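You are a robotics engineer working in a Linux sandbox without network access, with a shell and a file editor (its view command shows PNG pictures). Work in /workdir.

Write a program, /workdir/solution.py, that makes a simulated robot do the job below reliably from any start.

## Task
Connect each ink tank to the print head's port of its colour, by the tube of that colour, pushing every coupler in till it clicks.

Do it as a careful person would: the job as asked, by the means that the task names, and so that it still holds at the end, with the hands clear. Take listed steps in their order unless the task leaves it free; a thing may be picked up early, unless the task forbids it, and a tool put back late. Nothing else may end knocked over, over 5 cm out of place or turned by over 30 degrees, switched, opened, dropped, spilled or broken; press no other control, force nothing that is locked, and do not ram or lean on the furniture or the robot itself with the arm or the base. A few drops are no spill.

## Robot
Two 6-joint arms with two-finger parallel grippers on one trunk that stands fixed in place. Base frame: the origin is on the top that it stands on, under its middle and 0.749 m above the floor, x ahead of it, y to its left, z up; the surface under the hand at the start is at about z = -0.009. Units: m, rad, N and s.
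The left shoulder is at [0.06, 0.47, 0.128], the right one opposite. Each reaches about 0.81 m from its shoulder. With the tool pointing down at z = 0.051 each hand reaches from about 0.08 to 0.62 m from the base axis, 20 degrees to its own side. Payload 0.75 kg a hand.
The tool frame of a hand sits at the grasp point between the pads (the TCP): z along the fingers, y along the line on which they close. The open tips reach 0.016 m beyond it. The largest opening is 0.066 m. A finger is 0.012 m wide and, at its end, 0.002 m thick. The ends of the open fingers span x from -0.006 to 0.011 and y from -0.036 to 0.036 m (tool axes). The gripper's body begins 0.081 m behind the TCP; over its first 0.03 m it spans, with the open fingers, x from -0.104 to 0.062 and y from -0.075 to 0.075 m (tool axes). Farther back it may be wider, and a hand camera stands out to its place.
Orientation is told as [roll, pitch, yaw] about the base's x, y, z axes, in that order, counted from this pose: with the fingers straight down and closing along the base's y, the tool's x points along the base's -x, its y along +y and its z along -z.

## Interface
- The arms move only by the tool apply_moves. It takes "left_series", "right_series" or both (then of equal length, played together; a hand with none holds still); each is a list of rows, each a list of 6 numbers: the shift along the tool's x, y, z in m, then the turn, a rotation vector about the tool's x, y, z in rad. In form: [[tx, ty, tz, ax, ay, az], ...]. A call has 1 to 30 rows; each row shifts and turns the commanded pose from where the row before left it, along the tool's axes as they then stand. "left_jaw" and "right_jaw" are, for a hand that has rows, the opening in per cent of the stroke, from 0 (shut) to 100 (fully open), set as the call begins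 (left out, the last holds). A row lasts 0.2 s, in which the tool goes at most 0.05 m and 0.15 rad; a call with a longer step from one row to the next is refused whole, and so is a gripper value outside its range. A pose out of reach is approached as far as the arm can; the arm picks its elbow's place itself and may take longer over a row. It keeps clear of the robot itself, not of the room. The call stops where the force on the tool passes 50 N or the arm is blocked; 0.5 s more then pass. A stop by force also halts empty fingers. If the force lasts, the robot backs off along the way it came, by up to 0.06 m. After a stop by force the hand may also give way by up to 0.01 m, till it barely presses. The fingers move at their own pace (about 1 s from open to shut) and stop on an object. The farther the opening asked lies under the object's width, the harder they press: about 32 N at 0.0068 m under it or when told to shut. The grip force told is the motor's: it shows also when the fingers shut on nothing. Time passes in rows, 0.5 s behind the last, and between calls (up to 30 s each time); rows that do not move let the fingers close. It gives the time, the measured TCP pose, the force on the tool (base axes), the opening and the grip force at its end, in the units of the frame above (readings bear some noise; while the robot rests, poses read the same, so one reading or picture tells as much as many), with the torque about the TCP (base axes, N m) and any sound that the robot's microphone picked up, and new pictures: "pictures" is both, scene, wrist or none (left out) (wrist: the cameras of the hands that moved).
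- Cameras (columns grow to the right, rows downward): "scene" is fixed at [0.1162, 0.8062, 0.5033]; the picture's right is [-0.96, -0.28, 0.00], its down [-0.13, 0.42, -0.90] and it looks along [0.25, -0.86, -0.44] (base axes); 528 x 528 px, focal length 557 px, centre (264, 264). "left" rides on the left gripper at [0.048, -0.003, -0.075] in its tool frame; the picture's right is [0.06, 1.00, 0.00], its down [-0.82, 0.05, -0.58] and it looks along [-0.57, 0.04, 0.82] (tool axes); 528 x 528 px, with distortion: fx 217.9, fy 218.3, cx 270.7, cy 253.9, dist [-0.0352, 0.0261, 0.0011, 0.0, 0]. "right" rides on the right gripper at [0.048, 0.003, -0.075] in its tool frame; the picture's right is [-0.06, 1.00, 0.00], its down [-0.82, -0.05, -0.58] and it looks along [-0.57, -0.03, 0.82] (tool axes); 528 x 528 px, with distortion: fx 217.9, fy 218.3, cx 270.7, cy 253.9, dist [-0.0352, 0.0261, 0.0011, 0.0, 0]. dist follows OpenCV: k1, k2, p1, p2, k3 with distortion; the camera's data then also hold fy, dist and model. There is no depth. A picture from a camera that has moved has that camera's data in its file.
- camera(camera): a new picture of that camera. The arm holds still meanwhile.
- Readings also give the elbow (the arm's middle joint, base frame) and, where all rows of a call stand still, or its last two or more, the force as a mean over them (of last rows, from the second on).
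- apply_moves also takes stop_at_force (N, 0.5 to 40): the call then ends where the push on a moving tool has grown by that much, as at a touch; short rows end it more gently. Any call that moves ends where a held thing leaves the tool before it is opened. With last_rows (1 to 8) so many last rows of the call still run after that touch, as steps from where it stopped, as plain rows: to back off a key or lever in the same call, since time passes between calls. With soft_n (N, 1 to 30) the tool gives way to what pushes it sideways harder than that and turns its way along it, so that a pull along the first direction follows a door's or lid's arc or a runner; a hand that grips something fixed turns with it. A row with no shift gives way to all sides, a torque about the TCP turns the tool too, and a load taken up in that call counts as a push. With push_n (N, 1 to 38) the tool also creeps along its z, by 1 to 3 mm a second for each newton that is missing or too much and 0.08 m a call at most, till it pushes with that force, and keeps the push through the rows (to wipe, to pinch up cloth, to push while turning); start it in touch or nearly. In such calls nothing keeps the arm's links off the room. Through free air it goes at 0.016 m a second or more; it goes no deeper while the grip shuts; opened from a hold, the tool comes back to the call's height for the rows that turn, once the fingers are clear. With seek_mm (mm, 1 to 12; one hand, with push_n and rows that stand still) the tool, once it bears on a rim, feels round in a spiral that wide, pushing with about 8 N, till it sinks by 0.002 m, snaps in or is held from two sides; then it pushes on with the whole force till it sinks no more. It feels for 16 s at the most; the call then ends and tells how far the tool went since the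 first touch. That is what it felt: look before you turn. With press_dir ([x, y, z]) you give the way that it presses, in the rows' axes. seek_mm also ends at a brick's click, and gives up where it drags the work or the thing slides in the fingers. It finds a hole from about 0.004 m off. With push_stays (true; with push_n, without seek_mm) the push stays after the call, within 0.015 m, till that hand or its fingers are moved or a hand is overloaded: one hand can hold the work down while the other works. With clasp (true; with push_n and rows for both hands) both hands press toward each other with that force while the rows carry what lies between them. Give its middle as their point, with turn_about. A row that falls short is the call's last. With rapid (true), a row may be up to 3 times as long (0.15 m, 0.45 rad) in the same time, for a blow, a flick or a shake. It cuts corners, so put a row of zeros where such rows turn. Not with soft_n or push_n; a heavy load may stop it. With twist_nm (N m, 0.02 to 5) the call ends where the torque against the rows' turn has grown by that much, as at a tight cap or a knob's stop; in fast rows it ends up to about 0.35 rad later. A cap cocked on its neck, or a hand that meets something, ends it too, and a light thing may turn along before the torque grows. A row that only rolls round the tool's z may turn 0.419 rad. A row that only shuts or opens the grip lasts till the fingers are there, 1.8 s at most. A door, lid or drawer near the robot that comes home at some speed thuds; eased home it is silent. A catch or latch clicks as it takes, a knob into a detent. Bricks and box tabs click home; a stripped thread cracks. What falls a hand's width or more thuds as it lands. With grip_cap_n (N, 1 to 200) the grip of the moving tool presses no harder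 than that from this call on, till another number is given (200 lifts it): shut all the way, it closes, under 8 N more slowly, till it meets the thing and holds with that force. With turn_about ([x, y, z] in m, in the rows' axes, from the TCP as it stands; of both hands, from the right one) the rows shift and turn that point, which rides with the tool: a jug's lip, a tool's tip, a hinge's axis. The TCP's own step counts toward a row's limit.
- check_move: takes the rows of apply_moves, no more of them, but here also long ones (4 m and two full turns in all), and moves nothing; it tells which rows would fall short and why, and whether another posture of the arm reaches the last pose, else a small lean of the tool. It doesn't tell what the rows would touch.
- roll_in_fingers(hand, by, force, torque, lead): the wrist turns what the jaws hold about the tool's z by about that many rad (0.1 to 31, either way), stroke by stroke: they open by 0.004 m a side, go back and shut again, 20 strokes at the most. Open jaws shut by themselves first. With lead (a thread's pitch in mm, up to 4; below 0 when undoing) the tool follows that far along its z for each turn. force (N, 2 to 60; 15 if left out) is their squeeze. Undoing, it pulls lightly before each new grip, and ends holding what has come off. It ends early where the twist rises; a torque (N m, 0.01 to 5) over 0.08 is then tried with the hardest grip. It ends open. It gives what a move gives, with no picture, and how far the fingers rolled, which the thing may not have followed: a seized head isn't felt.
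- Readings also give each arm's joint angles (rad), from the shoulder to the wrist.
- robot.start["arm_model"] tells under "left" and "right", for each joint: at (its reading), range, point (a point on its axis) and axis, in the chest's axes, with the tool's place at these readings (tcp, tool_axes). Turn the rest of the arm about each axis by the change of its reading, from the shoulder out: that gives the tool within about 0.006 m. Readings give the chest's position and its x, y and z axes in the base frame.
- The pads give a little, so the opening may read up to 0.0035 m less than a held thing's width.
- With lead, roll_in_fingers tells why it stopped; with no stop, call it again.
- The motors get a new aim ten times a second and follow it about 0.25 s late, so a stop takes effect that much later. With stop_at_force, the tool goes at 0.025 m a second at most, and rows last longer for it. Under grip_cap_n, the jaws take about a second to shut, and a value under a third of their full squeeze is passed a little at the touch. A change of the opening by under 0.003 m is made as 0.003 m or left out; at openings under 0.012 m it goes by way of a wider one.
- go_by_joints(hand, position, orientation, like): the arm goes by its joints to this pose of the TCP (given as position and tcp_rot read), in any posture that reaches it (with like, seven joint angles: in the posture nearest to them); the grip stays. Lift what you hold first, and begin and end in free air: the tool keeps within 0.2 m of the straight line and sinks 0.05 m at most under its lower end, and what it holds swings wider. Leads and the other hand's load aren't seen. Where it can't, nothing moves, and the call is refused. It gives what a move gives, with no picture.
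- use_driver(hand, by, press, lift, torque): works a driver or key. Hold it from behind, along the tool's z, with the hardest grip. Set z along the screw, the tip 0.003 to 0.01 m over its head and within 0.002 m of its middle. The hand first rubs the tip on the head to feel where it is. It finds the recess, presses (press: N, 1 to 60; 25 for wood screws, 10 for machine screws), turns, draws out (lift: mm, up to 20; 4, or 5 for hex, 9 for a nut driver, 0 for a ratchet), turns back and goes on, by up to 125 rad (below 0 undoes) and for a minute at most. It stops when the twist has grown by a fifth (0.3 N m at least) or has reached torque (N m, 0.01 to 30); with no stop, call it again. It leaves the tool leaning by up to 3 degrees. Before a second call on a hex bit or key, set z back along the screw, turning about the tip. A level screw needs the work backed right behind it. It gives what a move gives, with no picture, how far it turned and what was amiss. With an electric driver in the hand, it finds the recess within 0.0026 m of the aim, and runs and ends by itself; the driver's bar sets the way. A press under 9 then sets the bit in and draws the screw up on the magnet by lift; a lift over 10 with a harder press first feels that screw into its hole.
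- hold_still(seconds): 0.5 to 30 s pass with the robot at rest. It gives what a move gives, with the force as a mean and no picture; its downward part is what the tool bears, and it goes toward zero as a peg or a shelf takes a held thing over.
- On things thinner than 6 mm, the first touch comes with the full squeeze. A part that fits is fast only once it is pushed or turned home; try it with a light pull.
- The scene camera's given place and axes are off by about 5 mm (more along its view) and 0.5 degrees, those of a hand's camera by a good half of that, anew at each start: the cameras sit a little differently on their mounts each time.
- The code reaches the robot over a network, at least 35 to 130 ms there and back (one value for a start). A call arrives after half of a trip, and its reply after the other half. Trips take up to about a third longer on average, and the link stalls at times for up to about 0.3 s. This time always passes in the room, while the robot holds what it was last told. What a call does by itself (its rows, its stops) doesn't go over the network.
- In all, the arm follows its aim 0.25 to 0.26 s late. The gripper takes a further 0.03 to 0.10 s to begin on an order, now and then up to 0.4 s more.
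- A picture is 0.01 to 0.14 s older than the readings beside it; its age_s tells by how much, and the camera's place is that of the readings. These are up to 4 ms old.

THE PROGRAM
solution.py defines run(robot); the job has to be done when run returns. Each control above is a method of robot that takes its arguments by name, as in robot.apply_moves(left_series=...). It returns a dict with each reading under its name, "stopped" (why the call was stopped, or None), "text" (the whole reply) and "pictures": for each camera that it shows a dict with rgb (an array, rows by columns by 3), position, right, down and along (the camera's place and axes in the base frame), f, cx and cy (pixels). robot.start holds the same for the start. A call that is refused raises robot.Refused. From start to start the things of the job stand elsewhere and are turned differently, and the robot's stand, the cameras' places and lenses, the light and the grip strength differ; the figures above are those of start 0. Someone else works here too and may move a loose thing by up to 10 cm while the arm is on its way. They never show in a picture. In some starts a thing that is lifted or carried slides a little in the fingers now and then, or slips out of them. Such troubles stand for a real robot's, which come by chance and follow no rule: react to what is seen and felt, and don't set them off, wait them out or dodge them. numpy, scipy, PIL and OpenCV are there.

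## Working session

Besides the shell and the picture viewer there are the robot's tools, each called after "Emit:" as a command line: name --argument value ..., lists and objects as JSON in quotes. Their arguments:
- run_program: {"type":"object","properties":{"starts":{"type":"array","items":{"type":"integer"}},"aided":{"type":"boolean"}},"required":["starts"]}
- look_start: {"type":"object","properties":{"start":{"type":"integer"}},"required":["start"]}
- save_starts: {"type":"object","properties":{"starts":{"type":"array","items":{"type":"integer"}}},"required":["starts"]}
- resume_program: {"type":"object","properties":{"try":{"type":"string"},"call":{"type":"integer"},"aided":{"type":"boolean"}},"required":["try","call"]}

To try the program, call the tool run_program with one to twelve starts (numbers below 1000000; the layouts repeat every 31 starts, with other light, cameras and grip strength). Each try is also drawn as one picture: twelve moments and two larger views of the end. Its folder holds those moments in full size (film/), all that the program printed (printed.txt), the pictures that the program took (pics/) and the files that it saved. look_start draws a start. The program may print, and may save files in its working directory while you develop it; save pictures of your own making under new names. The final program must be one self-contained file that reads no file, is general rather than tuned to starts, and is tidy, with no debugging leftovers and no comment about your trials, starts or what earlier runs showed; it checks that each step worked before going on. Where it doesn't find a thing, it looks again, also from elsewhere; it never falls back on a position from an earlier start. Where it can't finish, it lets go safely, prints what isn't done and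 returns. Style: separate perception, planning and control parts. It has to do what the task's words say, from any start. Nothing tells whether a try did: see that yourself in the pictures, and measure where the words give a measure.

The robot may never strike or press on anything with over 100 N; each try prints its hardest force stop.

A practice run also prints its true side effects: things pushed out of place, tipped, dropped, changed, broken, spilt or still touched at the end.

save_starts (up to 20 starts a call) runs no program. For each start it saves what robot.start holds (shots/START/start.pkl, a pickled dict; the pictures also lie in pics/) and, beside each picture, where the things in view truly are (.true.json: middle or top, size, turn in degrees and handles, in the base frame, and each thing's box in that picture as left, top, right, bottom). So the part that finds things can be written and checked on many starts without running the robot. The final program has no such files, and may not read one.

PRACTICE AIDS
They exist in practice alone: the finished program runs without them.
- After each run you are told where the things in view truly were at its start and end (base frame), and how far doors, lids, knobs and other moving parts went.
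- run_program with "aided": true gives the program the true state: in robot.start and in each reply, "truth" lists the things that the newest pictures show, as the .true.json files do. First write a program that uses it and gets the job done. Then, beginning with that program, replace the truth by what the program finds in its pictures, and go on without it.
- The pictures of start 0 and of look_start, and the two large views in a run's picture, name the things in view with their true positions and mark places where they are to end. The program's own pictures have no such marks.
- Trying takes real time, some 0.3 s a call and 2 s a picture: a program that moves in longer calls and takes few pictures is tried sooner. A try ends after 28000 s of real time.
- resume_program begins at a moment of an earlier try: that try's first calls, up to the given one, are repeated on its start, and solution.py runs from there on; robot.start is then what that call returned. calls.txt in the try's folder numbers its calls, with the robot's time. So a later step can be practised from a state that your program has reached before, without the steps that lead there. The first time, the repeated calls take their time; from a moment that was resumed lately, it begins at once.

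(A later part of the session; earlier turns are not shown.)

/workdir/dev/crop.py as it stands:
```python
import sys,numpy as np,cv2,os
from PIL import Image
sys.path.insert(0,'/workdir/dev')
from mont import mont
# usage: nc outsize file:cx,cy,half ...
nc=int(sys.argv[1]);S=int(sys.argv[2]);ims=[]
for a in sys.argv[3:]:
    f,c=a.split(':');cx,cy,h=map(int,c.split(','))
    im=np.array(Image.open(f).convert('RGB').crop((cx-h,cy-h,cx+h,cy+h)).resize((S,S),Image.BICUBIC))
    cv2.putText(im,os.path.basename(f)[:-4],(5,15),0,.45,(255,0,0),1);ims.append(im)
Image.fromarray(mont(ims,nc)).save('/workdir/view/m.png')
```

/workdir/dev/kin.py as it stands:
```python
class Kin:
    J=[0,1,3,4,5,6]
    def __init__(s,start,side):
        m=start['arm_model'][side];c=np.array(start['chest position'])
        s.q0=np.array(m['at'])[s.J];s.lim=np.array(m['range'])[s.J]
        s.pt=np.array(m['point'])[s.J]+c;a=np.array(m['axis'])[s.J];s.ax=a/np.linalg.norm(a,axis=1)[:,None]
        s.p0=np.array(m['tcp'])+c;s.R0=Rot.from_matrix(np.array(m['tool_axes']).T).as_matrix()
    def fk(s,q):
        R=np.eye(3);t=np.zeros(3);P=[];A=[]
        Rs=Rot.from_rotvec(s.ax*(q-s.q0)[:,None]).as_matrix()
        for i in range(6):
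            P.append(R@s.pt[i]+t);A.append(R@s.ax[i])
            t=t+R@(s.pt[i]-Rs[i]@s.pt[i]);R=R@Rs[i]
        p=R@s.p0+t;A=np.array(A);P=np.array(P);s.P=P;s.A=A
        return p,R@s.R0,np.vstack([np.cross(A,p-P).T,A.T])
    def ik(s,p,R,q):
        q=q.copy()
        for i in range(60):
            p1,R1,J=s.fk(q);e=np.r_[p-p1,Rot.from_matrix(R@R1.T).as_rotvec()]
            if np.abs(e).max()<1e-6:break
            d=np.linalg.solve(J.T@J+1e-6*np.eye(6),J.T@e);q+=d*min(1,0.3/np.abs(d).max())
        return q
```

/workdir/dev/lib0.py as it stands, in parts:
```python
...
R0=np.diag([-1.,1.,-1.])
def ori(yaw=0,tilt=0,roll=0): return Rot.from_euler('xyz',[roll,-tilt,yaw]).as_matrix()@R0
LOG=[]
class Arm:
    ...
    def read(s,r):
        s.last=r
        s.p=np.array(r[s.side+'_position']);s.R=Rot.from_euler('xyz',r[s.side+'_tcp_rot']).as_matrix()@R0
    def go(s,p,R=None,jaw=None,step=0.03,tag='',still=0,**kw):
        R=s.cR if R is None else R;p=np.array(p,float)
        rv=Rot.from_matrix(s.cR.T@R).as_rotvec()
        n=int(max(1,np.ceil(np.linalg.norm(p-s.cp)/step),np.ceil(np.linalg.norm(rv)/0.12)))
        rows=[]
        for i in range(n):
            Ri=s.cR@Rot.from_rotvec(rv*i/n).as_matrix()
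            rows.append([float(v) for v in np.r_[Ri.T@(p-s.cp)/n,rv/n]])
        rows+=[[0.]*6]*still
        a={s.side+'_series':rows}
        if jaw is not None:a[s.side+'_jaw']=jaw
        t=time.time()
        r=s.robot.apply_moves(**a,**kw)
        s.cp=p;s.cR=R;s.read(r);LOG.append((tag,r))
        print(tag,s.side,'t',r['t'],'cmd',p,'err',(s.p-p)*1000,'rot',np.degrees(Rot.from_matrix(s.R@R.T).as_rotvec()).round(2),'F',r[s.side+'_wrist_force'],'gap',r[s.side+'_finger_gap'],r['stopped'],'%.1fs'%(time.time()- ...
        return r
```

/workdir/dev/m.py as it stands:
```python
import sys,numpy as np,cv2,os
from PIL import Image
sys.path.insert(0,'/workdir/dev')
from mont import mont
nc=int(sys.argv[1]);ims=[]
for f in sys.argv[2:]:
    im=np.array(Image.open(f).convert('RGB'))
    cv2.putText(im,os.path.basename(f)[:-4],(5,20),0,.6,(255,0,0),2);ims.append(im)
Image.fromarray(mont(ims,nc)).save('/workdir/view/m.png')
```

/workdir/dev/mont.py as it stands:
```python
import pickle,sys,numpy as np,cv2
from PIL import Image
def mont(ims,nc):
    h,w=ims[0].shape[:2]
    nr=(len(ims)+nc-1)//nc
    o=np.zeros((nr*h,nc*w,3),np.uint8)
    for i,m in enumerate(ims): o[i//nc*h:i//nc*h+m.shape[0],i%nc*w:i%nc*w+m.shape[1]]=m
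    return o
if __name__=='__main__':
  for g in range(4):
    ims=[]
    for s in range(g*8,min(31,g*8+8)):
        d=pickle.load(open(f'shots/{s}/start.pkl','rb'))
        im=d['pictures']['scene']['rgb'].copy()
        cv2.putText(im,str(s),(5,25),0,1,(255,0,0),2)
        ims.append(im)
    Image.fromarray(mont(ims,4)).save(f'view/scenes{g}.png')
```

```bash
cd /workdir; cat > dev/an5.py <<'E'
exec(open('dev/lib0.py').read());exec(open('dev/kin.py').read())
from scipy.optimize import least_squares
np.set_printoptions(precision=1,suppress=True,linewidth=200)
for s in (0,9,1):
    st,out=pickle.load(open(f'runs/004_start{s}/log.pkl','rb'))
    side='right'
    K=Kin(st,side);D=[];prev=None;p0=np.array(st[side+'_position'])
    for sd,cp,cR,r in out:
        if sd!=side:continue
        q=np.array(r[side+'_joint angles'])[K.J]
        p=np.array(r[side+'_position']);R=Rot.from_euler('xyz',r[side+'_tcp_rot']).as_matrix()@R0
        q=K.ik(p,R,q);qc=K.ik(cp,cR,q);J=K.fk(qc)[2]
        g=np.cross(K.A,K.P[4]+.4*(p-K.P[4])-K.P)[:,2]
        if prev is not None:
            rv=Rot.from_matrix(prev[1].T@cR).as_rotvec();path=[];qq=prev[2]
            for f in np.linspace(0,1,12):
                qq=K.ik(prev[0]+f*(cp-prev[0]),prev[1]@Rot.from_rotvec(rv*f).as_matrix(),qq);path.append(qq)
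            path=np.array(path);d=np.diff(path,axis=0)
            mono=(np.sign(d)==np.sign(d[-1])).all(0)&(np.abs(q-prev[2])>.006)
            D.append((qc-q,np.linalg.inv(J),cp,np.sign(d[-1])*mono,g,d[-1]*11))
        prev=(cp,cR,q)
    def res(x):
        return np.array([(e+Ji@np.r_[x[:3]+np.cross(x[3:6],cp-p0),x[3:6]]-sg*(x[6:12]+x[18:24]*np.abs(g))-x[12:18]*g)*np.abs(sg) for e,Ji,cp,sg,g,_ in D])*1000
    r=least_squares(lambda x:np.r_[res(x).ravel(),x[12:]*30],np.zeros(24),loss='soft_l1');x=r.x*1000
    E=res(r.x);S=np.array([d[3] for d in D])
    print(s,'start rot',st[side+'_tcp_rot'],'T',x[:3],x[3:6],'band',x[6:12],'sag',x[12:18],'bandg',x[18:24],'rms',np.sqrt((E**2).sum(0)/np.abs(S).sum(0)))
    print(np.abs(np.array([d[4] for d in D])).mean(0)*100)
    if s==0:
        for e,d in list(zip(E,D))[:16]:print(e,d[5]*1000)
E
python dev/an5.py
```

```text
0 start rot [-0.014, 0.009, 0.0] T [-1.3 -2.9 11.5] [ 24.6 -11.3  -2.5] band [3.1 0.1 3.5 1.8 3.2 3.6] sag [-0.  54.2 10.3 89.2 83.6 -0.6] bandg [-0.  41.2 11.4 98.2 68.1  0.2] rms [2.4 3.6 6.4 2.5 4.2 4.2]
[ 0.  38.9 29.4  1.2  1.   0. ]
[ 0.8 -0.   7.   4.8 -4.2  5.1] [-80.3 -22.9  52.4  19.6 -74.9 -69.6]
[-0.3  0.   4.2  5.   2.5 -2.1] [ 216.2   60.9 -183.6  -32.9  206.2   30.9]
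[ 2.  -5.2  1.2  0.   1.6  0. ] [ 14.1  47.9 -77.    4.4  59.7   0.9]
[ 1.8  0.  -0.  -0.   4.4  1.4] [ -533.1   201.8  -230.8  -242.2   172.  -1545.5]
[-0.  -0.   3.9  3.6  0.6  3. ] [ -1.6  -8.  -17.1 -41.8  25.5  21. ]
[ 7.2  0.  -0.   1.5  0.  10.1] [ 845.5  455.9  -78.9 -583.8   92.8 1392.5]
[ -2.9   5.   -0.3  -3.5 -10.    6.6] [ -30.9   16.1   79.8  -67.6 -114.4   68.9]
[-1.1 -1.9  3.3  5.3 -4.7 -0.6] [-419.9 -115.   -60.2  523.    93.6  408.9]
[-1.7 -0.   0.6  5.2 -1.7  0.5] [-12.    9.8 -12.8  10.1  21.1 -23.4]
[ 2.  -3.6  4.3  2.8 -6.3  6.1] [ -47.7  179.3 -330.4  -34.4  159.6 -848.3]
[ 1.4 -3.9  3.5  0.  -5.8  7.7] [-35.6  12.3 -74.3  -0.1  54.6 -14.1]
[ 2.1 -0.   3.4  0.9 -3.3  1.5] [ -16.5  -32.1  220.8  317.6 -280.6  284.3]
[ 0.2 -0.   2.2  2.4 -3.8  0.8] [ 21.3 -10.7 -27.1  22.5  17.5  36.9]
[ 6.5 -3.2 -0.  -1.6 -0.  10.7] [ 234.3  -89.6  -78.2 -262.2  219.7  853.6]
[-0.  -0.   6.9  0.  -0.   5.8] [-15.   -0.7  26.4  10.9 -11.  -73.2]
[ 3.7  0.   0.  -1.5 -0.   2.5] [ -213.7   -22.3   120.2  -204.6  -307.1 -1643.8]
9 start rot [-0.012, 0.007, 0.0] T [-1.6 -2.5  8.8] [ 19.5 -12.6  -1.3] band [ 3.  -2.8 -7.1  2.3  3.6  3.6] sag [ -0.   56.7  24.5 121.3  40.5  -1.9] bandg [ 0.  49.7 56.1 22.5  2.1  1.7] rms [2.7 3.8 5.4 2.8 3.8 3.9]
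[ 0.  38.9 29.4  1.2  1.   0. ]
1 start rot [-0.011, 0.009, 0.0] T [-0.5 -1.7 11.4] [ 25.3 -11.6  -3.4] band [3.7 8.3 5.1 2.  3.1 3.8] sag [ -0.   43.4  41.2  94.4 141.2   2.5] bandg [ 0.  25.  11.3 76.9 86.7  0.3] rms [ 3.6  7.1 11.7  2.5  7.4  5.2]
[ 0.  38.9 29.4  1.2  1.   0. ]
```

```bash
cd /workdir; sed -i "s/^        print(tag,s.side/        log(tag,s.side/" dev/lib0.py; cat >> dev/lib0.py <<'E'
    def path(s,poses,tag='',**kw):
        rows=[]
        for p,R in poses:
            rows.append([float(v) for v in np.r_[s.cR.T@(p-s.cp),Rot.from_matrix(s.cR.T@R).as_rotvec()]]);s.cp=p;s.cR=R
        r=s.robot.apply_moves(**{s.side+'_series':rows},**kw);s.read(r);LOG.append((tag,r));return r
def log(*a):
    with open('log.txt','a') as f:print(*a,file=f)
E
cat > dev/m3.py <<'E'
def run(robot):
    np.set_printoptions(formatter={'float':lambda x:'%6.1f'%x})
    d=np.radians;out=[]
    A=Arm(robot,'left');K=Kin(robot.start,'left')
    B=Arm(robot,'right');B.go([0.3,-0.3,0.25],ori(0,0))
    def st(tag):
        q=K.ik(A.p,A.R,np.array(A.last['left_joint angles'])[K.J]);qc=K.ik(A.cp,A.cR,q)
        log('#%8s'%tag,(qc-q)*1000,(A.p-A.cp)*1000,A.last['left_wrist_force'],A.last['t']);out.append((tag,A.cp,A.cR,A.p,A.R,q));return qc
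    band=np.array([5,18,12,6,7,6])*1e-3
    def dither(qc,hold,a0,a1):
        n=28//hold;ps=[]
        for i,a in enumerate(np.linspace(a0,a1,n)):ps+=[K.fk(qc+band*a*(-1)**i*np.array([1,1,-1,1,1,1]))[:2]]*hold
        A.path(ps+[K.fk(qc)[:2]]);st('dith%d'%hold)
    st('start');A.go(A.cp);qc=st('zero');dither(qc,2,2,.3)
    for p,R in (([0.40,0.22,0.06],ori(0,d(20))),([0.25,0.3,0.06],ori(d(90),d(20))),([0.40,0.22,0.06],ori(0,d(20)))):
        A.go(p,R);qc=st('arrive')
        A.go(A.cp);st('zero')
        A.read(robot.hold_still(seconds=3));st('hold')
        for k in range(2):
          for sg in (1,-1):
            A.path([K.fk(qc+sg*.04*np.array([1,1,-1,1,1,1])*f)[:2] for f in (.5,1,1,1,.8,.6,.4,.2,.1,0)]);st('from%d'%sg)
        dither(qc,2,2,.3);dither(qc,1,3,.3);dither(qc,2,-2,-.3)
    pickle.dump((robot.start,out),open('log.pkl','wb'))
E
cat dev/lib0.py dev/kin.py dev/m3.py > solution.py
```

```text
(no output)
```

Emit:
run_program --starts '[0]' --aided true

```text
start 0: the program ran to its end; ended at 120 s after 33 calls; force stops 0; side effects: none; picture: runs/005_start0/film.png
truly, at the start (base frame, m): magenta ink tube middle [0.116, 0.096, -0.006]; magenta coupler middle [0.226, 0.328, -0.001], turned -125.0 degrees; magenta coupler middle [0.103, -0.14, -0.001], turned 148.0 degrees; black ink tube middle [0.247, 0.001, -0.006]; black coupler middle [0.271, 0.253, -0.001], turned -66.0 degrees; black coupler middle [0.223, -0.259, -0.001], turned 65.0 degrees; cyan ink tube middle [0.26, 0.114, -0.004]; cyan coupler middle [0.374, 0.341, -0.001], turned 8.0 degrees; cyan coupler middle [0.294, -0.111, -0.001], turned -38.0 degrees; yellow ink tube middle [0.407, 0.057, -0.006]; yellow coupler middle [0.365, 0.295, -0.001],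 turned 36.0 degrees; yellow coupler middle [0.336, -0.188, -0.001], turned 81.0 degrees
truly, at the end (base frame, m): magenta ink tube middle [0.116, 0.096, -0.006]; magenta coupler middle [0.226, 0.328, -0.001], turned -125.0 degrees; magenta coupler middle [0.103, -0.14, -0.001], turned 148.0 degrees; black ink tube middle [0.247, 0.001, -0.006]; black coupler middle [0.271, 0.253, -0.001], turned -66.0 degrees; black coupler middle [0.223, -0.259, -0.001], turned 65.0 degrees; cyan ink tube middle [0.26, 0.114, -0.004]; cyan coupler middle [0.374, 0.341, -0.001], turned 8.0 degrees; cyan coupler middle [0.294, -0.111, -0.001], turned -38.0 degrees; yellow ink tube middle [0.407, 0.057, -0.006]; yellow coupler middle [0.365, 0.295, -0.001], turned 36.0 degrees; yellow coupler middle [0.336, -0.188, -0.001], turned 81.0 degrees; leaf print fabric bolt middle [0.657, -0.436, 0.018], turned -7.0 degrees
```

```bash
cd /workdir; grep '^#' runs/005_start0/log.txt
```

```text
#   start [   0.0    0.0    0.0    0.0    0.0    0.0] [   0.0    0.0    0.0] [-0.2, 0.1, 0.4] 0.0
#    zero [   0.0    0.0    0.0    0.0    0.0    0.0] [   0.0    0.0    0.0] [1.8, -2.4, 2.8] 3.1
#   dith2 [  -0.4   -5.6   -1.8    2.5    0.1    3.3] [   0.8   -0.4   -2.4] [1.7, -2.0, 1.1] 9.5
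#  arrive [  -4.1   11.4    5.3   -6.4   -6.4    2.7] [  -0.5   -2.6    5.9] [1.0, -1.9, 2.4] 12.1
#    zero [  -2.3   11.3    0.9   -3.3    3.4   -0.7] [   0.2   -2.3    5.0] [0.9, -0.6, 2.2] 12.8
#    hold [  -2.3   11.3    0.9   -3.3    3.4   -0.7] [   0.2   -2.3    5.0] [0.6, -1.6, 3.4] 16.4
#   from1 [  -1.9  -21.4    6.2   -7.1   -3.4   -0.1] [  -1.1   -1.1   -7.5] [5.1, -5.6, -1.3] 19.0
#  from-1 [   0.6   13.7  -10.5    4.0    0.6    0.3] [  -1.4    2.3    2.7] [-4.5, 5.1, 0.1] 21.6
#   from1 [  -0.8  -22.7    6.1  -12.4   -3.1    1.6] [  -1.5   -1.1   -8.3] [4.5, -6.2, -1.8] 24.1
#  from-1 [   4.2   14.3  -15.1    1.0    7.0    1.1] [  -1.3    3.3    1.7] [-4.0, 5.0, -1.7] 26.7
#   dith2 [  -1.1   -2.6   -1.6   -3.7    0.2   -1.2] [  -1.2   -0.2   -1.7] [1.7, -1.8, 0.9] 33.0
#   dith1 [   0.1   -6.3   -4.0   -3.7   -0.7   -1.4] [  -1.8    1.1   -4.0] [-0.1, -0.4, -0.4] 39.4
#   dith2 [   0.1  -11.6   -1.2   -1.9   -1.1    0.4] [  -1.2    0.9   -5.3] [0.0, 0.7, -1.8] 45.8
#  arrive [  -2.0  -17.9   10.8   -0.4    2.8    9.7] [   1.6   -3.0   -2.7] [4.5, -5.3, -2.3] 49.3
#    zero [  -2.8  -17.7   10.4    0.8    1.4    3.8] [   1.4   -2.7   -2.6] [4.1, -3.5, -1.9] 50.0
#    hold [  -2.8  -17.7   10.4    0.8    1.4    3.8] [   1.4   -2.7   -2.6] [3.4, -4.4, -2.5] 53.6
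#   from1 [  -4.1  -17.7    7.5   -2.4   -2.5   -7.3] [  -0.4   -1.8   -3.0] [4.5, -6.8, -0.5] 56.2
#  from-1 [   2.2    8.3   -5.7    4.9    3.0   -1.2] [   0.5    1.6    1.0] [-3.5, 5.2, -1.0] 58.7
#   from1 [  -4.9  -21.2   14.6   -4.5   -8.3   -7.4] [   0.0   -3.1   -2.3] [4.0, -5.4, -1.0] 61.3
#  from-1 [  -0.0    8.0   -5.1    3.4    2.9   -3.6] [   0.0    0.9    1.0] [-3.6, 6.2, -0.1] 64.0
#   dith2 [   0.7    1.2   -5.0   -1.1    0.5    0.0] [  -1.1    1.3   -0.7] [-2.7, 2.7, -2.0] 70.3
#   dith1 [  -2.9   -6.9    4.0   -2.1   -0.9   -4.7] [  -0.3   -1.4   -1.0] [1.2, -2.8, -1.4] 76.7
#   dith2 [  -3.2   -3.5    1.5    0.1   -1.5   -5.6] [  -0.5   -0.6   -0.5] [0.2, 0.2, -1.7] 83.1
#  arrive [  -6.4   11.6  -12.5    3.3   -7.6  -11.5] [  -4.7    1.8    0.9] [-4.3, 4.2, 0.5] 86.4
#    zero [  -4.7    8.6   -9.3    0.1   -8.3   -9.4] [  -4.0    1.6    0.5] [-5.3, 4.2, 0.1] 87.2
#    hold [  -4.7    8.6   -9.3    0.1   -8.3   -9.4] [  -4.0    1.6    0.5] [-4.8, 4.3, -0.2] 90.8
#   from1 [  -3.2  -22.6    5.6   -6.7   -1.4   -0.1] [  -1.4   -1.6   -8.1] [5.9, -5.5, -1.8] 93.3
#  from-1 [   0.9   13.3  -11.6   -0.2    1.4    1.3] [  -2.0    2.2    2.1] [-5.1, 5.0, -0.1] 95.9
#   from1 [  -3.1  -25.1   10.5  -11.6  -10.1    2.2] [  -1.7   -1.6   -8.2] [5.7, -5.9, -0.7] 98.7
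#  from-1 [   1.3   11.6  -11.2    3.6    2.8    0.6] [  -1.3    2.4    1.7] [-5.3, 6.3, -0.9] 101.2
#   dith2 [  -1.0   -6.8   -1.3   -5.3   -2.0    2.9] [  -1.7    0.2   -3.5] [0.5, 0.3, -0.6] 107.6
#   dith1 [  -2.0   -6.6   -2.2   -3.3   -1.3   -3.4] [  -1.9    0.1   -3.6] [-0.3, 0.7, -0.2] 114.0
#   dith2 [  -0.6   -7.2   -1.8   -6.4   -3.3    0.2] [  -2.0    0.6   -3.9] [-2.6, 2.5, -1.9] 120.3
```

```bash
cd /workdir; cat > dev/m4.py <<'E'
def run(robot):
    d=np.radians
    A=Arm(robot,'left');K=Kin(robot.start,'left')
    B=Arm(robot,'right');B.go([0.33,-0.05,0.09],ori(d(80),d(55)))
    off=d([-.2,-.9,0,1,-1.8,-.2]);Rw=Rot.from_rotvec(d([0,-.2,.7])).as_matrix();tw=np.array([-7.9,1.4,-4])/1000
    def go(p,R,**kw):
        q=K.ik(np.array(p)-tw,Rw.T@R,np.array(A.last['left_joint angles'])[K.J]);p,R,_=K.fk(q-off);return A.go(p,R,**kw)
    def tr(n):log([ (t['centre'],t['tilt']) for t in A.last['truth'] if t['name']==n+' coupler'],[t['corners'] for t in A.last['truth'] if t['name']==n+' ink tube'])
    for n,c,yaw,tilt in (('black',[0.271,0.253,-0.001],48,20),('yellow',[0.365,0.295,-0.001],113,12)):
        R=ori(d(yaw),d(tilt));p=np.array(c)-R@[0.002,0,0.008]
        go(p+[0,0,.05],R,jaw=50,pictures='wrist')
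        go(p-[0,0,.003],R,pictures='wrist',step=.01)
        A.go(A.cp,jaw=0,pictures='wrist');tr(n)
        go(p+[0,0,.05],R,pictures='wrist');tr(n)
        R=ori(0,d(tilt))
        go([.38,.2,.04],R,pictures='wrist');tr(n)
        go([.42,.2,.04],R,pictures='both');tr(n);LOG.append(('side',robot.camera(camera='right')))
        go([.33,.2+(n=='black')*-.05,.015],R)
        A.go(A.cp,jaw=50);A.go(A.cp+[0,0,.08],pictures='both');tr(n)
    pickle.dump((robot.start,LOG),open('log.pkl','wb'))
E
cat dev/lib0.py dev/kin.py dev/m4.py > solution.py
```

```text
(no output)
```

Emit:
run_program --starts '[0]' --aided true

```text
start 0: the program ran to its end; ended at 34 s after 21 calls; force stops 0; side effects: none; picture: runs/006_start0/film.png
truly, at the start (base frame, m): magenta ink tube middle [0.116, 0.096, -0.006]; magenta coupler middle [0.226, 0.328, -0.001], turned -125.0 degrees; magenta coupler middle [0.103, -0.14, -0.001], turned 148.0 degrees; black ink tube middle [0.247, 0.001, -0.006]; black coupler middle [0.271, 0.253, -0.001], turned -66.0 degrees; black coupler middle [0.223, -0.259, -0.001], turned 65.0 degrees; cyan ink tube middle [0.26, 0.114, -0.004]; cyan coupler middle [0.374, 0.341, -0.001], turned 8.0 degrees; cyan coupler middle [0.294, -0.111, -0.001], turned -38.0 degrees; yellow ink tube middle [0.407, 0.057, -0.006]; yellow coupler middle [0.365, 0.295, -0.001], turned 36.0 degrees; yellow coupler middle [0.336, -0.188, -0.001], turned 81.0 degrees
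truly, at the end (base frame, m): magenta ink tube middle [0.116, 0.096, -0.006]; magenta coupler middle [0.226, 0.328, -0.001], turned -125.0 degrees; magenta coupler middle [0.103, -0.14, -0.001], turned 148.0 degrees; black ink tube middle [0.204, -0.031, -0.005]; black coupler middle [0.334, 0.153, 0.0], turned -176.0 degrees; black coupler middle [0.234, -0.275, -0.001], turned 127.0 degrees; cyan ink tube middle [0.281, 0.121, -0.006]; cyan coupler middle [0.371, 0.367, -0.001], turned 43.0 degrees; cyan coupler middle [0.279, -0.127, -0.001], turned -171.0 degrees; yellow ink tube middle [0.269, 0.003, -0.003]; yellow coupler middle [0.34, 0.214, -0.001], turned -161.0 degrees; yellow coupler middle [0.34, -0.242, -0.001], turned 135.0 degrees
```

```bash
cd /workdir; cut -c1-200 runs/006_start0/log.txt | head -18; python dev/m.py 5 $(ls runs/006_start0/pics/*.png | grep -v 000_)
```

```text
 right t 3.4 cmd [ 0.33 -0.05  0.09] err [0.1 2.3 8.9] rot [ 0.79 -0.89  0.22] F [0.1, 1.2, 2.5] gap 0.0659 None 1.6s
 left t 5.8 cmd [0.2774 0.2578 0.0586] err [ 2.3617 -2.1725  5.335 ] rot [-0.63 -0.31  0.27] F [1.2, -1.1, 4.5] gap 0.033 None 1.7s
 left t 7.5 cmd [0.2773 0.2583 0.0056] err [ 2.0076 -2.4011  6.011 ] rot [-0.64 -0.54  0.3 ] F [0.8, -1.3, 3.4] gap 0.033 None 1.3s
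 left t 8.5 cmd [0.2773 0.2583 0.0056] err [ 1.6076 -2.2011  5.811 ] rot [-0.49 -0.38  0.1 ] F [0.2, -1.1, 6.4] gap 0.0147 None 1.5s
[([0.274, 0.251, -0.001], 90), ([0.223, -0.259, -0.001], 90)] [[[0.254, 0.23, -0.002], [0.23, -0.238, -0.001], [0.23, -0.238, -0.001], [0.258, 0.234, -0.001]]]
 left t 9.5 cmd [0.2774 0.2578 0.0586] err [-2.0382  3.4275 -8.265 ] rot [0.96 0.53 0.21] F [-0.5, 0.9, -3.8] gap 0.0147 None 2.1s
[([0.271, 0.256, 0.038], 90), ([0.226, -0.253, -0.001], 90)] [[[0.251, 0.236, 0.037], [0.233, -0.231, -0.001], [0.233, -0.231, -0.001], [0.255, 0.24, 0.038]]]
 left t 11.5 cmd [0.385  0.2051 0.0372] err [-4.9363  2.6068  3.209 ] rot [ 0.16 -0.08  0.24] F [-3.8, 5.5, 0.3] gap 0.0147 None 4.6s
[([0.378, 0.202, 0.031], 90), ([0.227, -0.253, -0.001], 90)] [[[0.233, -0.231, -0.001], [0.233, -0.231, -0.001], [0.356, 0.202, 0.031], [0.328, 0.199, 0.026]]]
 left t 12.4 cmd [0.4244 0.2048 0.0365] err [-3.2625  0.5189  2.026 ] rot [-0.14 -0.19  0.1 ] F [-5.6, 4.7, -0.3] gap 0.0147 None 2.8s
[([0.42, 0.2, 0.029], 90), ([0.228, -0.249, -0.001], 90)] [[[0.233, -0.227, -0.001], [0.233, -0.227, -0.001], [0.397, 0.2, 0.029], [0.369, 0.197, 0.025]]]
 left t 14.0 cmd [0.3364 0.1558 0.0128] err [ 1.5499 -0.6955  3.4422] rot [-0.36 -0.    0.4 ] F [1.5, -1.2, 2.0] gap 0.0146 None 3.6s
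 left t 15.2 cmd [0.3364 0.1558 0.0128] err [ 1.0499 -0.9955  3.3422] rot [-0.15 -0.29  0.19] F [2.4, -2.9, 2.3] gap 0.0326 None 1.5s
 left t 16.4 cmd [0.3364 0.1558 0.0928] err [ -1.1501   2.1045 -13.0578] rot [ 1.62  0.85 -0.02] F [0.3, 1.7, -4.8] gap 0.0326 None 1.1s
[([0.334, 0.151, 0.0], 87), ([0.234, -0.275, -0.001], 90)] [[[0.226, -0.254, -0.001], [0.226, -0.254, -0.001], [0.312, 0.15, 0.0], [0.278, 0.144, -0.001]]]
 left t 20.4 cmd [0.3683 0.2996 0.0573] err [ 2.5437 -2.7787  5.4814] rot [-0.71 -1.02 -0.48] F [1.4, -1.4, 1.8] gap 0.0326 None 2.2s
 left t 22.2 cmd [0.3676 0.2999 0.0043] err [ 2.8219 -3.0421  6.0991] rot [-0.73 -0.42 -0.07] F [1.4, -0.3, 4.9] gap 0.0326 None 1.2s
 left t 23.3 cmd [0.3676 0.2999 0.0043] err [ 5.2219 -1.8421  6.0991] rot [-0.71 -0.95 -0.2 ] F [3.6, -1.8, 8.7] gap 0.0146 None 1.6s
```

View /workdir/view/m.png

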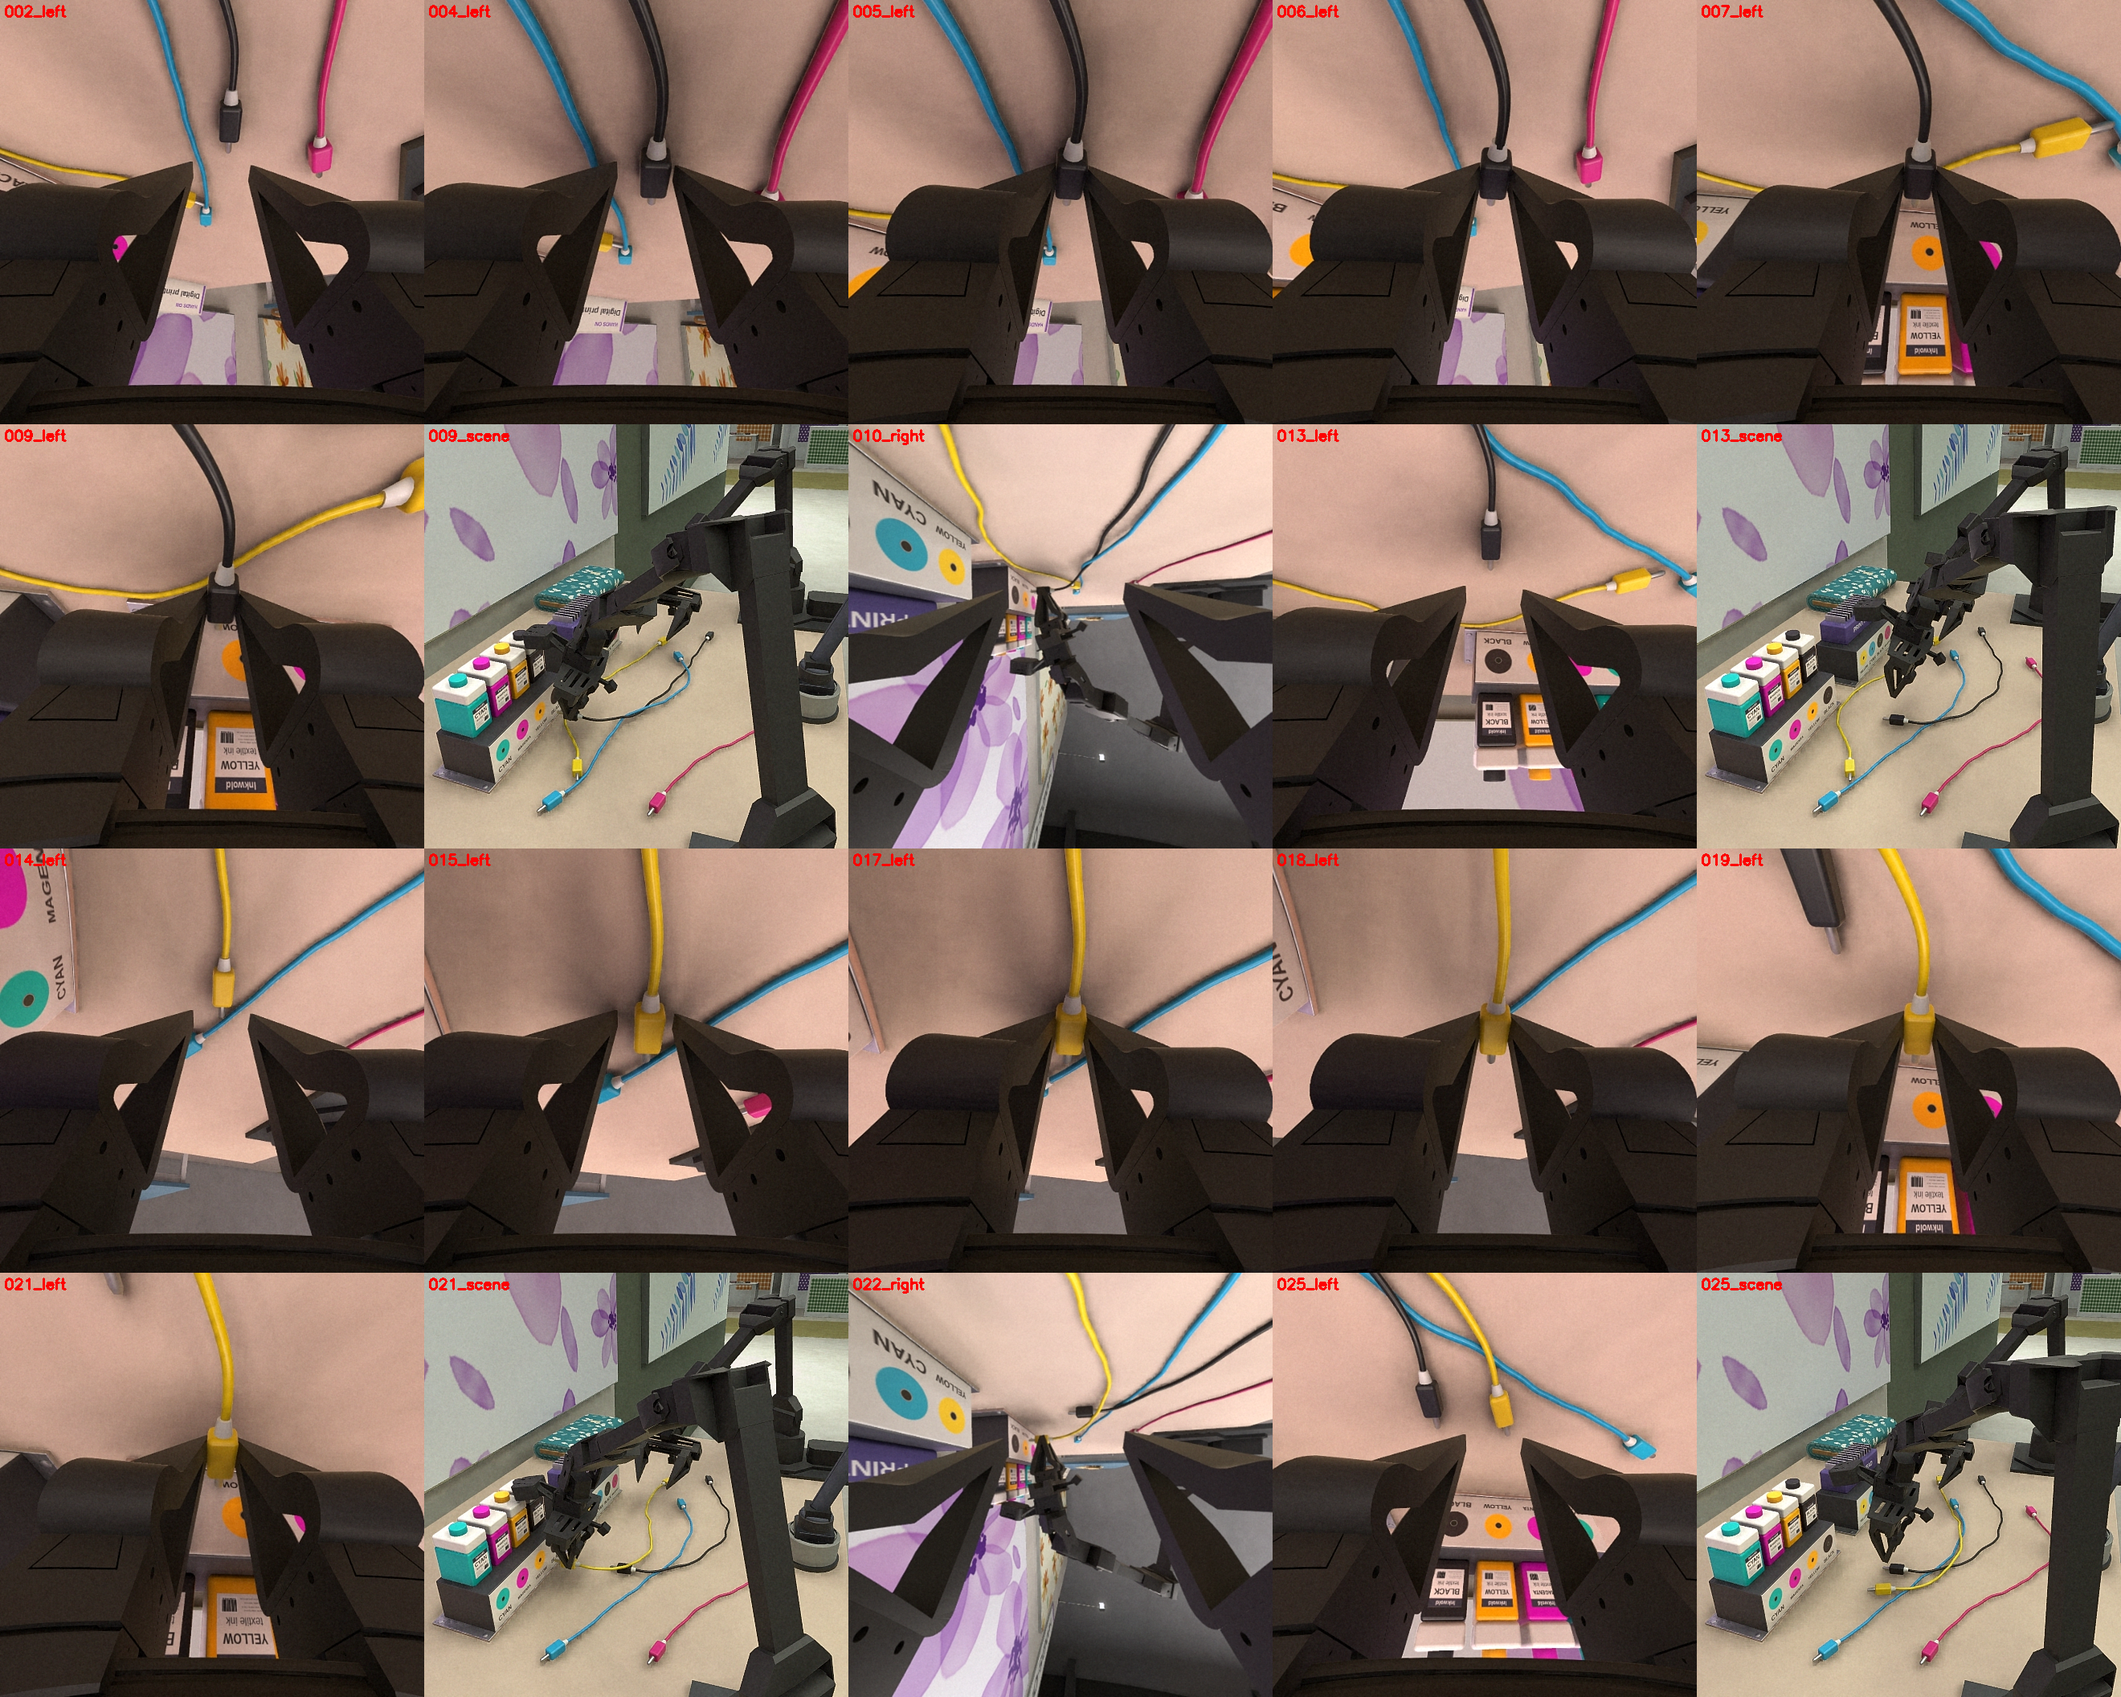

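```bash
cd /workdir; P=runs/006_start0/pics; python dev/crop.py 3 520 $P/006_left.png:277,215,55 $P/018_left.png:277,215,55 $P/021_left.png:277,215,55 $P/004_left.png:277,215,55 $P/015_left.png:277,215,55 $P/022_right.png:245,265,75; cat $P/022_right.json
```

```text
{"position": [0.3116, -0.1338, 0.1012], "right": [-0.9782, 0.2034, 0.0418], "down": [0.0368, -0.0281, 0.9989], "along": [0.2043, 0.9787, 0.02], "f": 217.9, "cx": 270.7, "cy": 253.9, "fy": 218.3, "dist": [-0.0352, 0.0261, 0.0011, 0.0, 0], "model": "radial", "age_s": 0.109}
```

View /workdir/view/m.png

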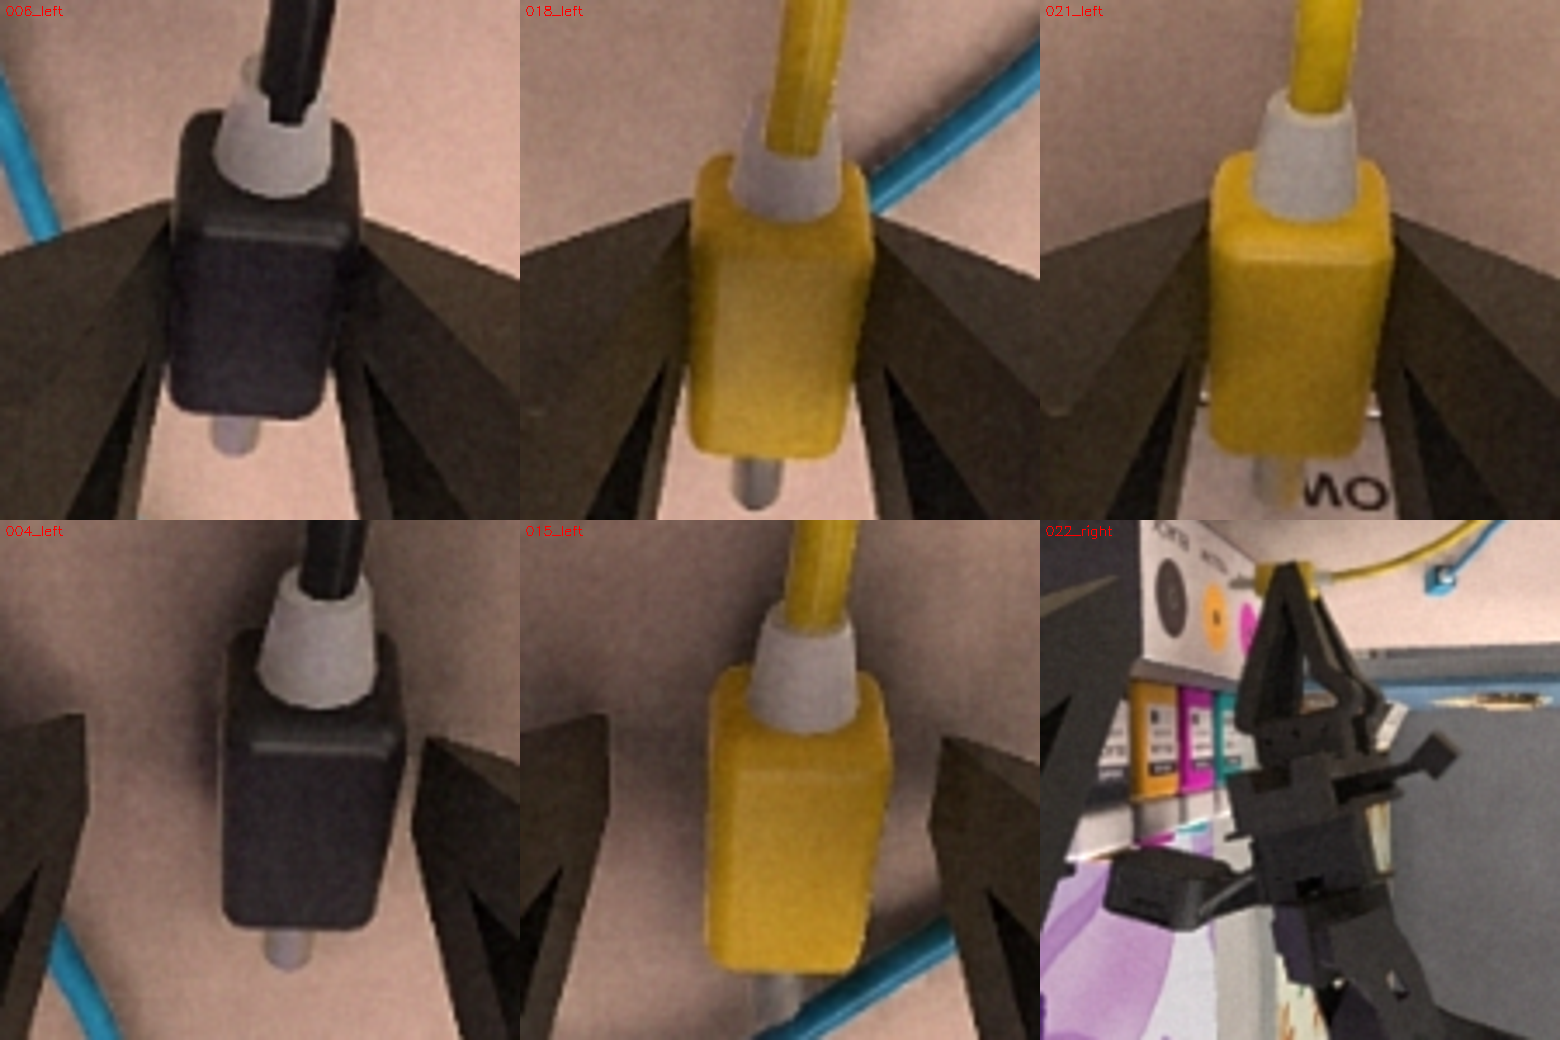

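```bash
cd /workdir; mkdir -p src; cat > dev/fing.py <<'E'
exec(open('dev/lib0.py').read())
st,L=pickle.load(open('runs/006_start0/log.pkl','rb'))
for side,pts in (('left',[(203,200),(204,222),(122,408),(345,208),(343,228),(415,415)]),('right',[(194,207),(197,226),(125,430),(345,197),(344,219),(445,420)])):
    pic=st['pictures'][side];p=np.array(st[side+'_position']);R=Rot.from_euler('xyz',st[side+'_tcp_rot']).as_matrix()@R0
    Rm=R.T@np.array([pic['right'],pic['down'],pic['along']]).T;tm=R.T@(pic['position']-p);print(tm)
    for u,v in pts:
        d=Rm@[(u-270.7)/218,(v-253.9)/218,1];y=np.sign(d[1])*.033
        print(side,tm+d*(y-tm[1])/d[1])
import json
for s in range(31):
    for c in ('scene','left','right'):
        for t in json.load(open(f'shots/{s}/pics/000_{c}.true.json'))['things']:
            if 'sign' in t['name'] and c=='scene' or 'bolt' in t['name'] and c=='right' and (t['centre'][0]<.6 or t['centre'][2]>.03):print(s,t['name'],t['centre'],t['size'],t['foot_top_z'])
P=np.array([pickle.load(open(f'shots/{s}/start.pkl','rb'))[k+'_position'] for s in range(31) for k in ('left','right')]).reshape(31,6);print(P.min(0),P.max(0))
E
python dev/fing.py
```

```text
[ 0.0474 -0.003  -0.0758]
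left [ 0.0065 -0.033   0.0246]
left [-0.0038 -0.033   0.0218]
left [-0.0112 -0.033  -0.0556]
left [0.0098 0.033  0.0168]
left [0.0018 0.033  0.0127]
left [-0.0085  0.033  -0.0565]
[ 0.047   0.0035 -0.0743]
right [ 0.0101 -0.033   0.0173]
right [ 0.002  -0.033   0.0147]
right [-0.0119 -0.033  -0.057 ]
right [0.0116 0.033  0.0153]
right [0.0027 0.033  0.0125]
right [-0.0036  0.033  -0.059 ]
5 leaf print fabric bolt [0.599, -0.41, 0.017] [0.157, 0.3, 0.05] [-0.008, 0.042]
18 table sign [0.625, 0.706, 0.04] [0.211, 0.046, 0.1] [-0.009, 0.09]
26 table sign [0.655, 0.423, 0.047] [0.212, 0.046, 0.101] [-0.004, 0.097]
30 leaf print fabric bolt [0.54, -0.449, 0.021] [0.138, 0.292, 0.048] [-0.002, 0.045]
[ 0.2569  0.0691  0.2631  0.262  -0.4701  0.2626] [ 0.397   0.4702  0.321   0.3378 -0.0258  0.3263]
```

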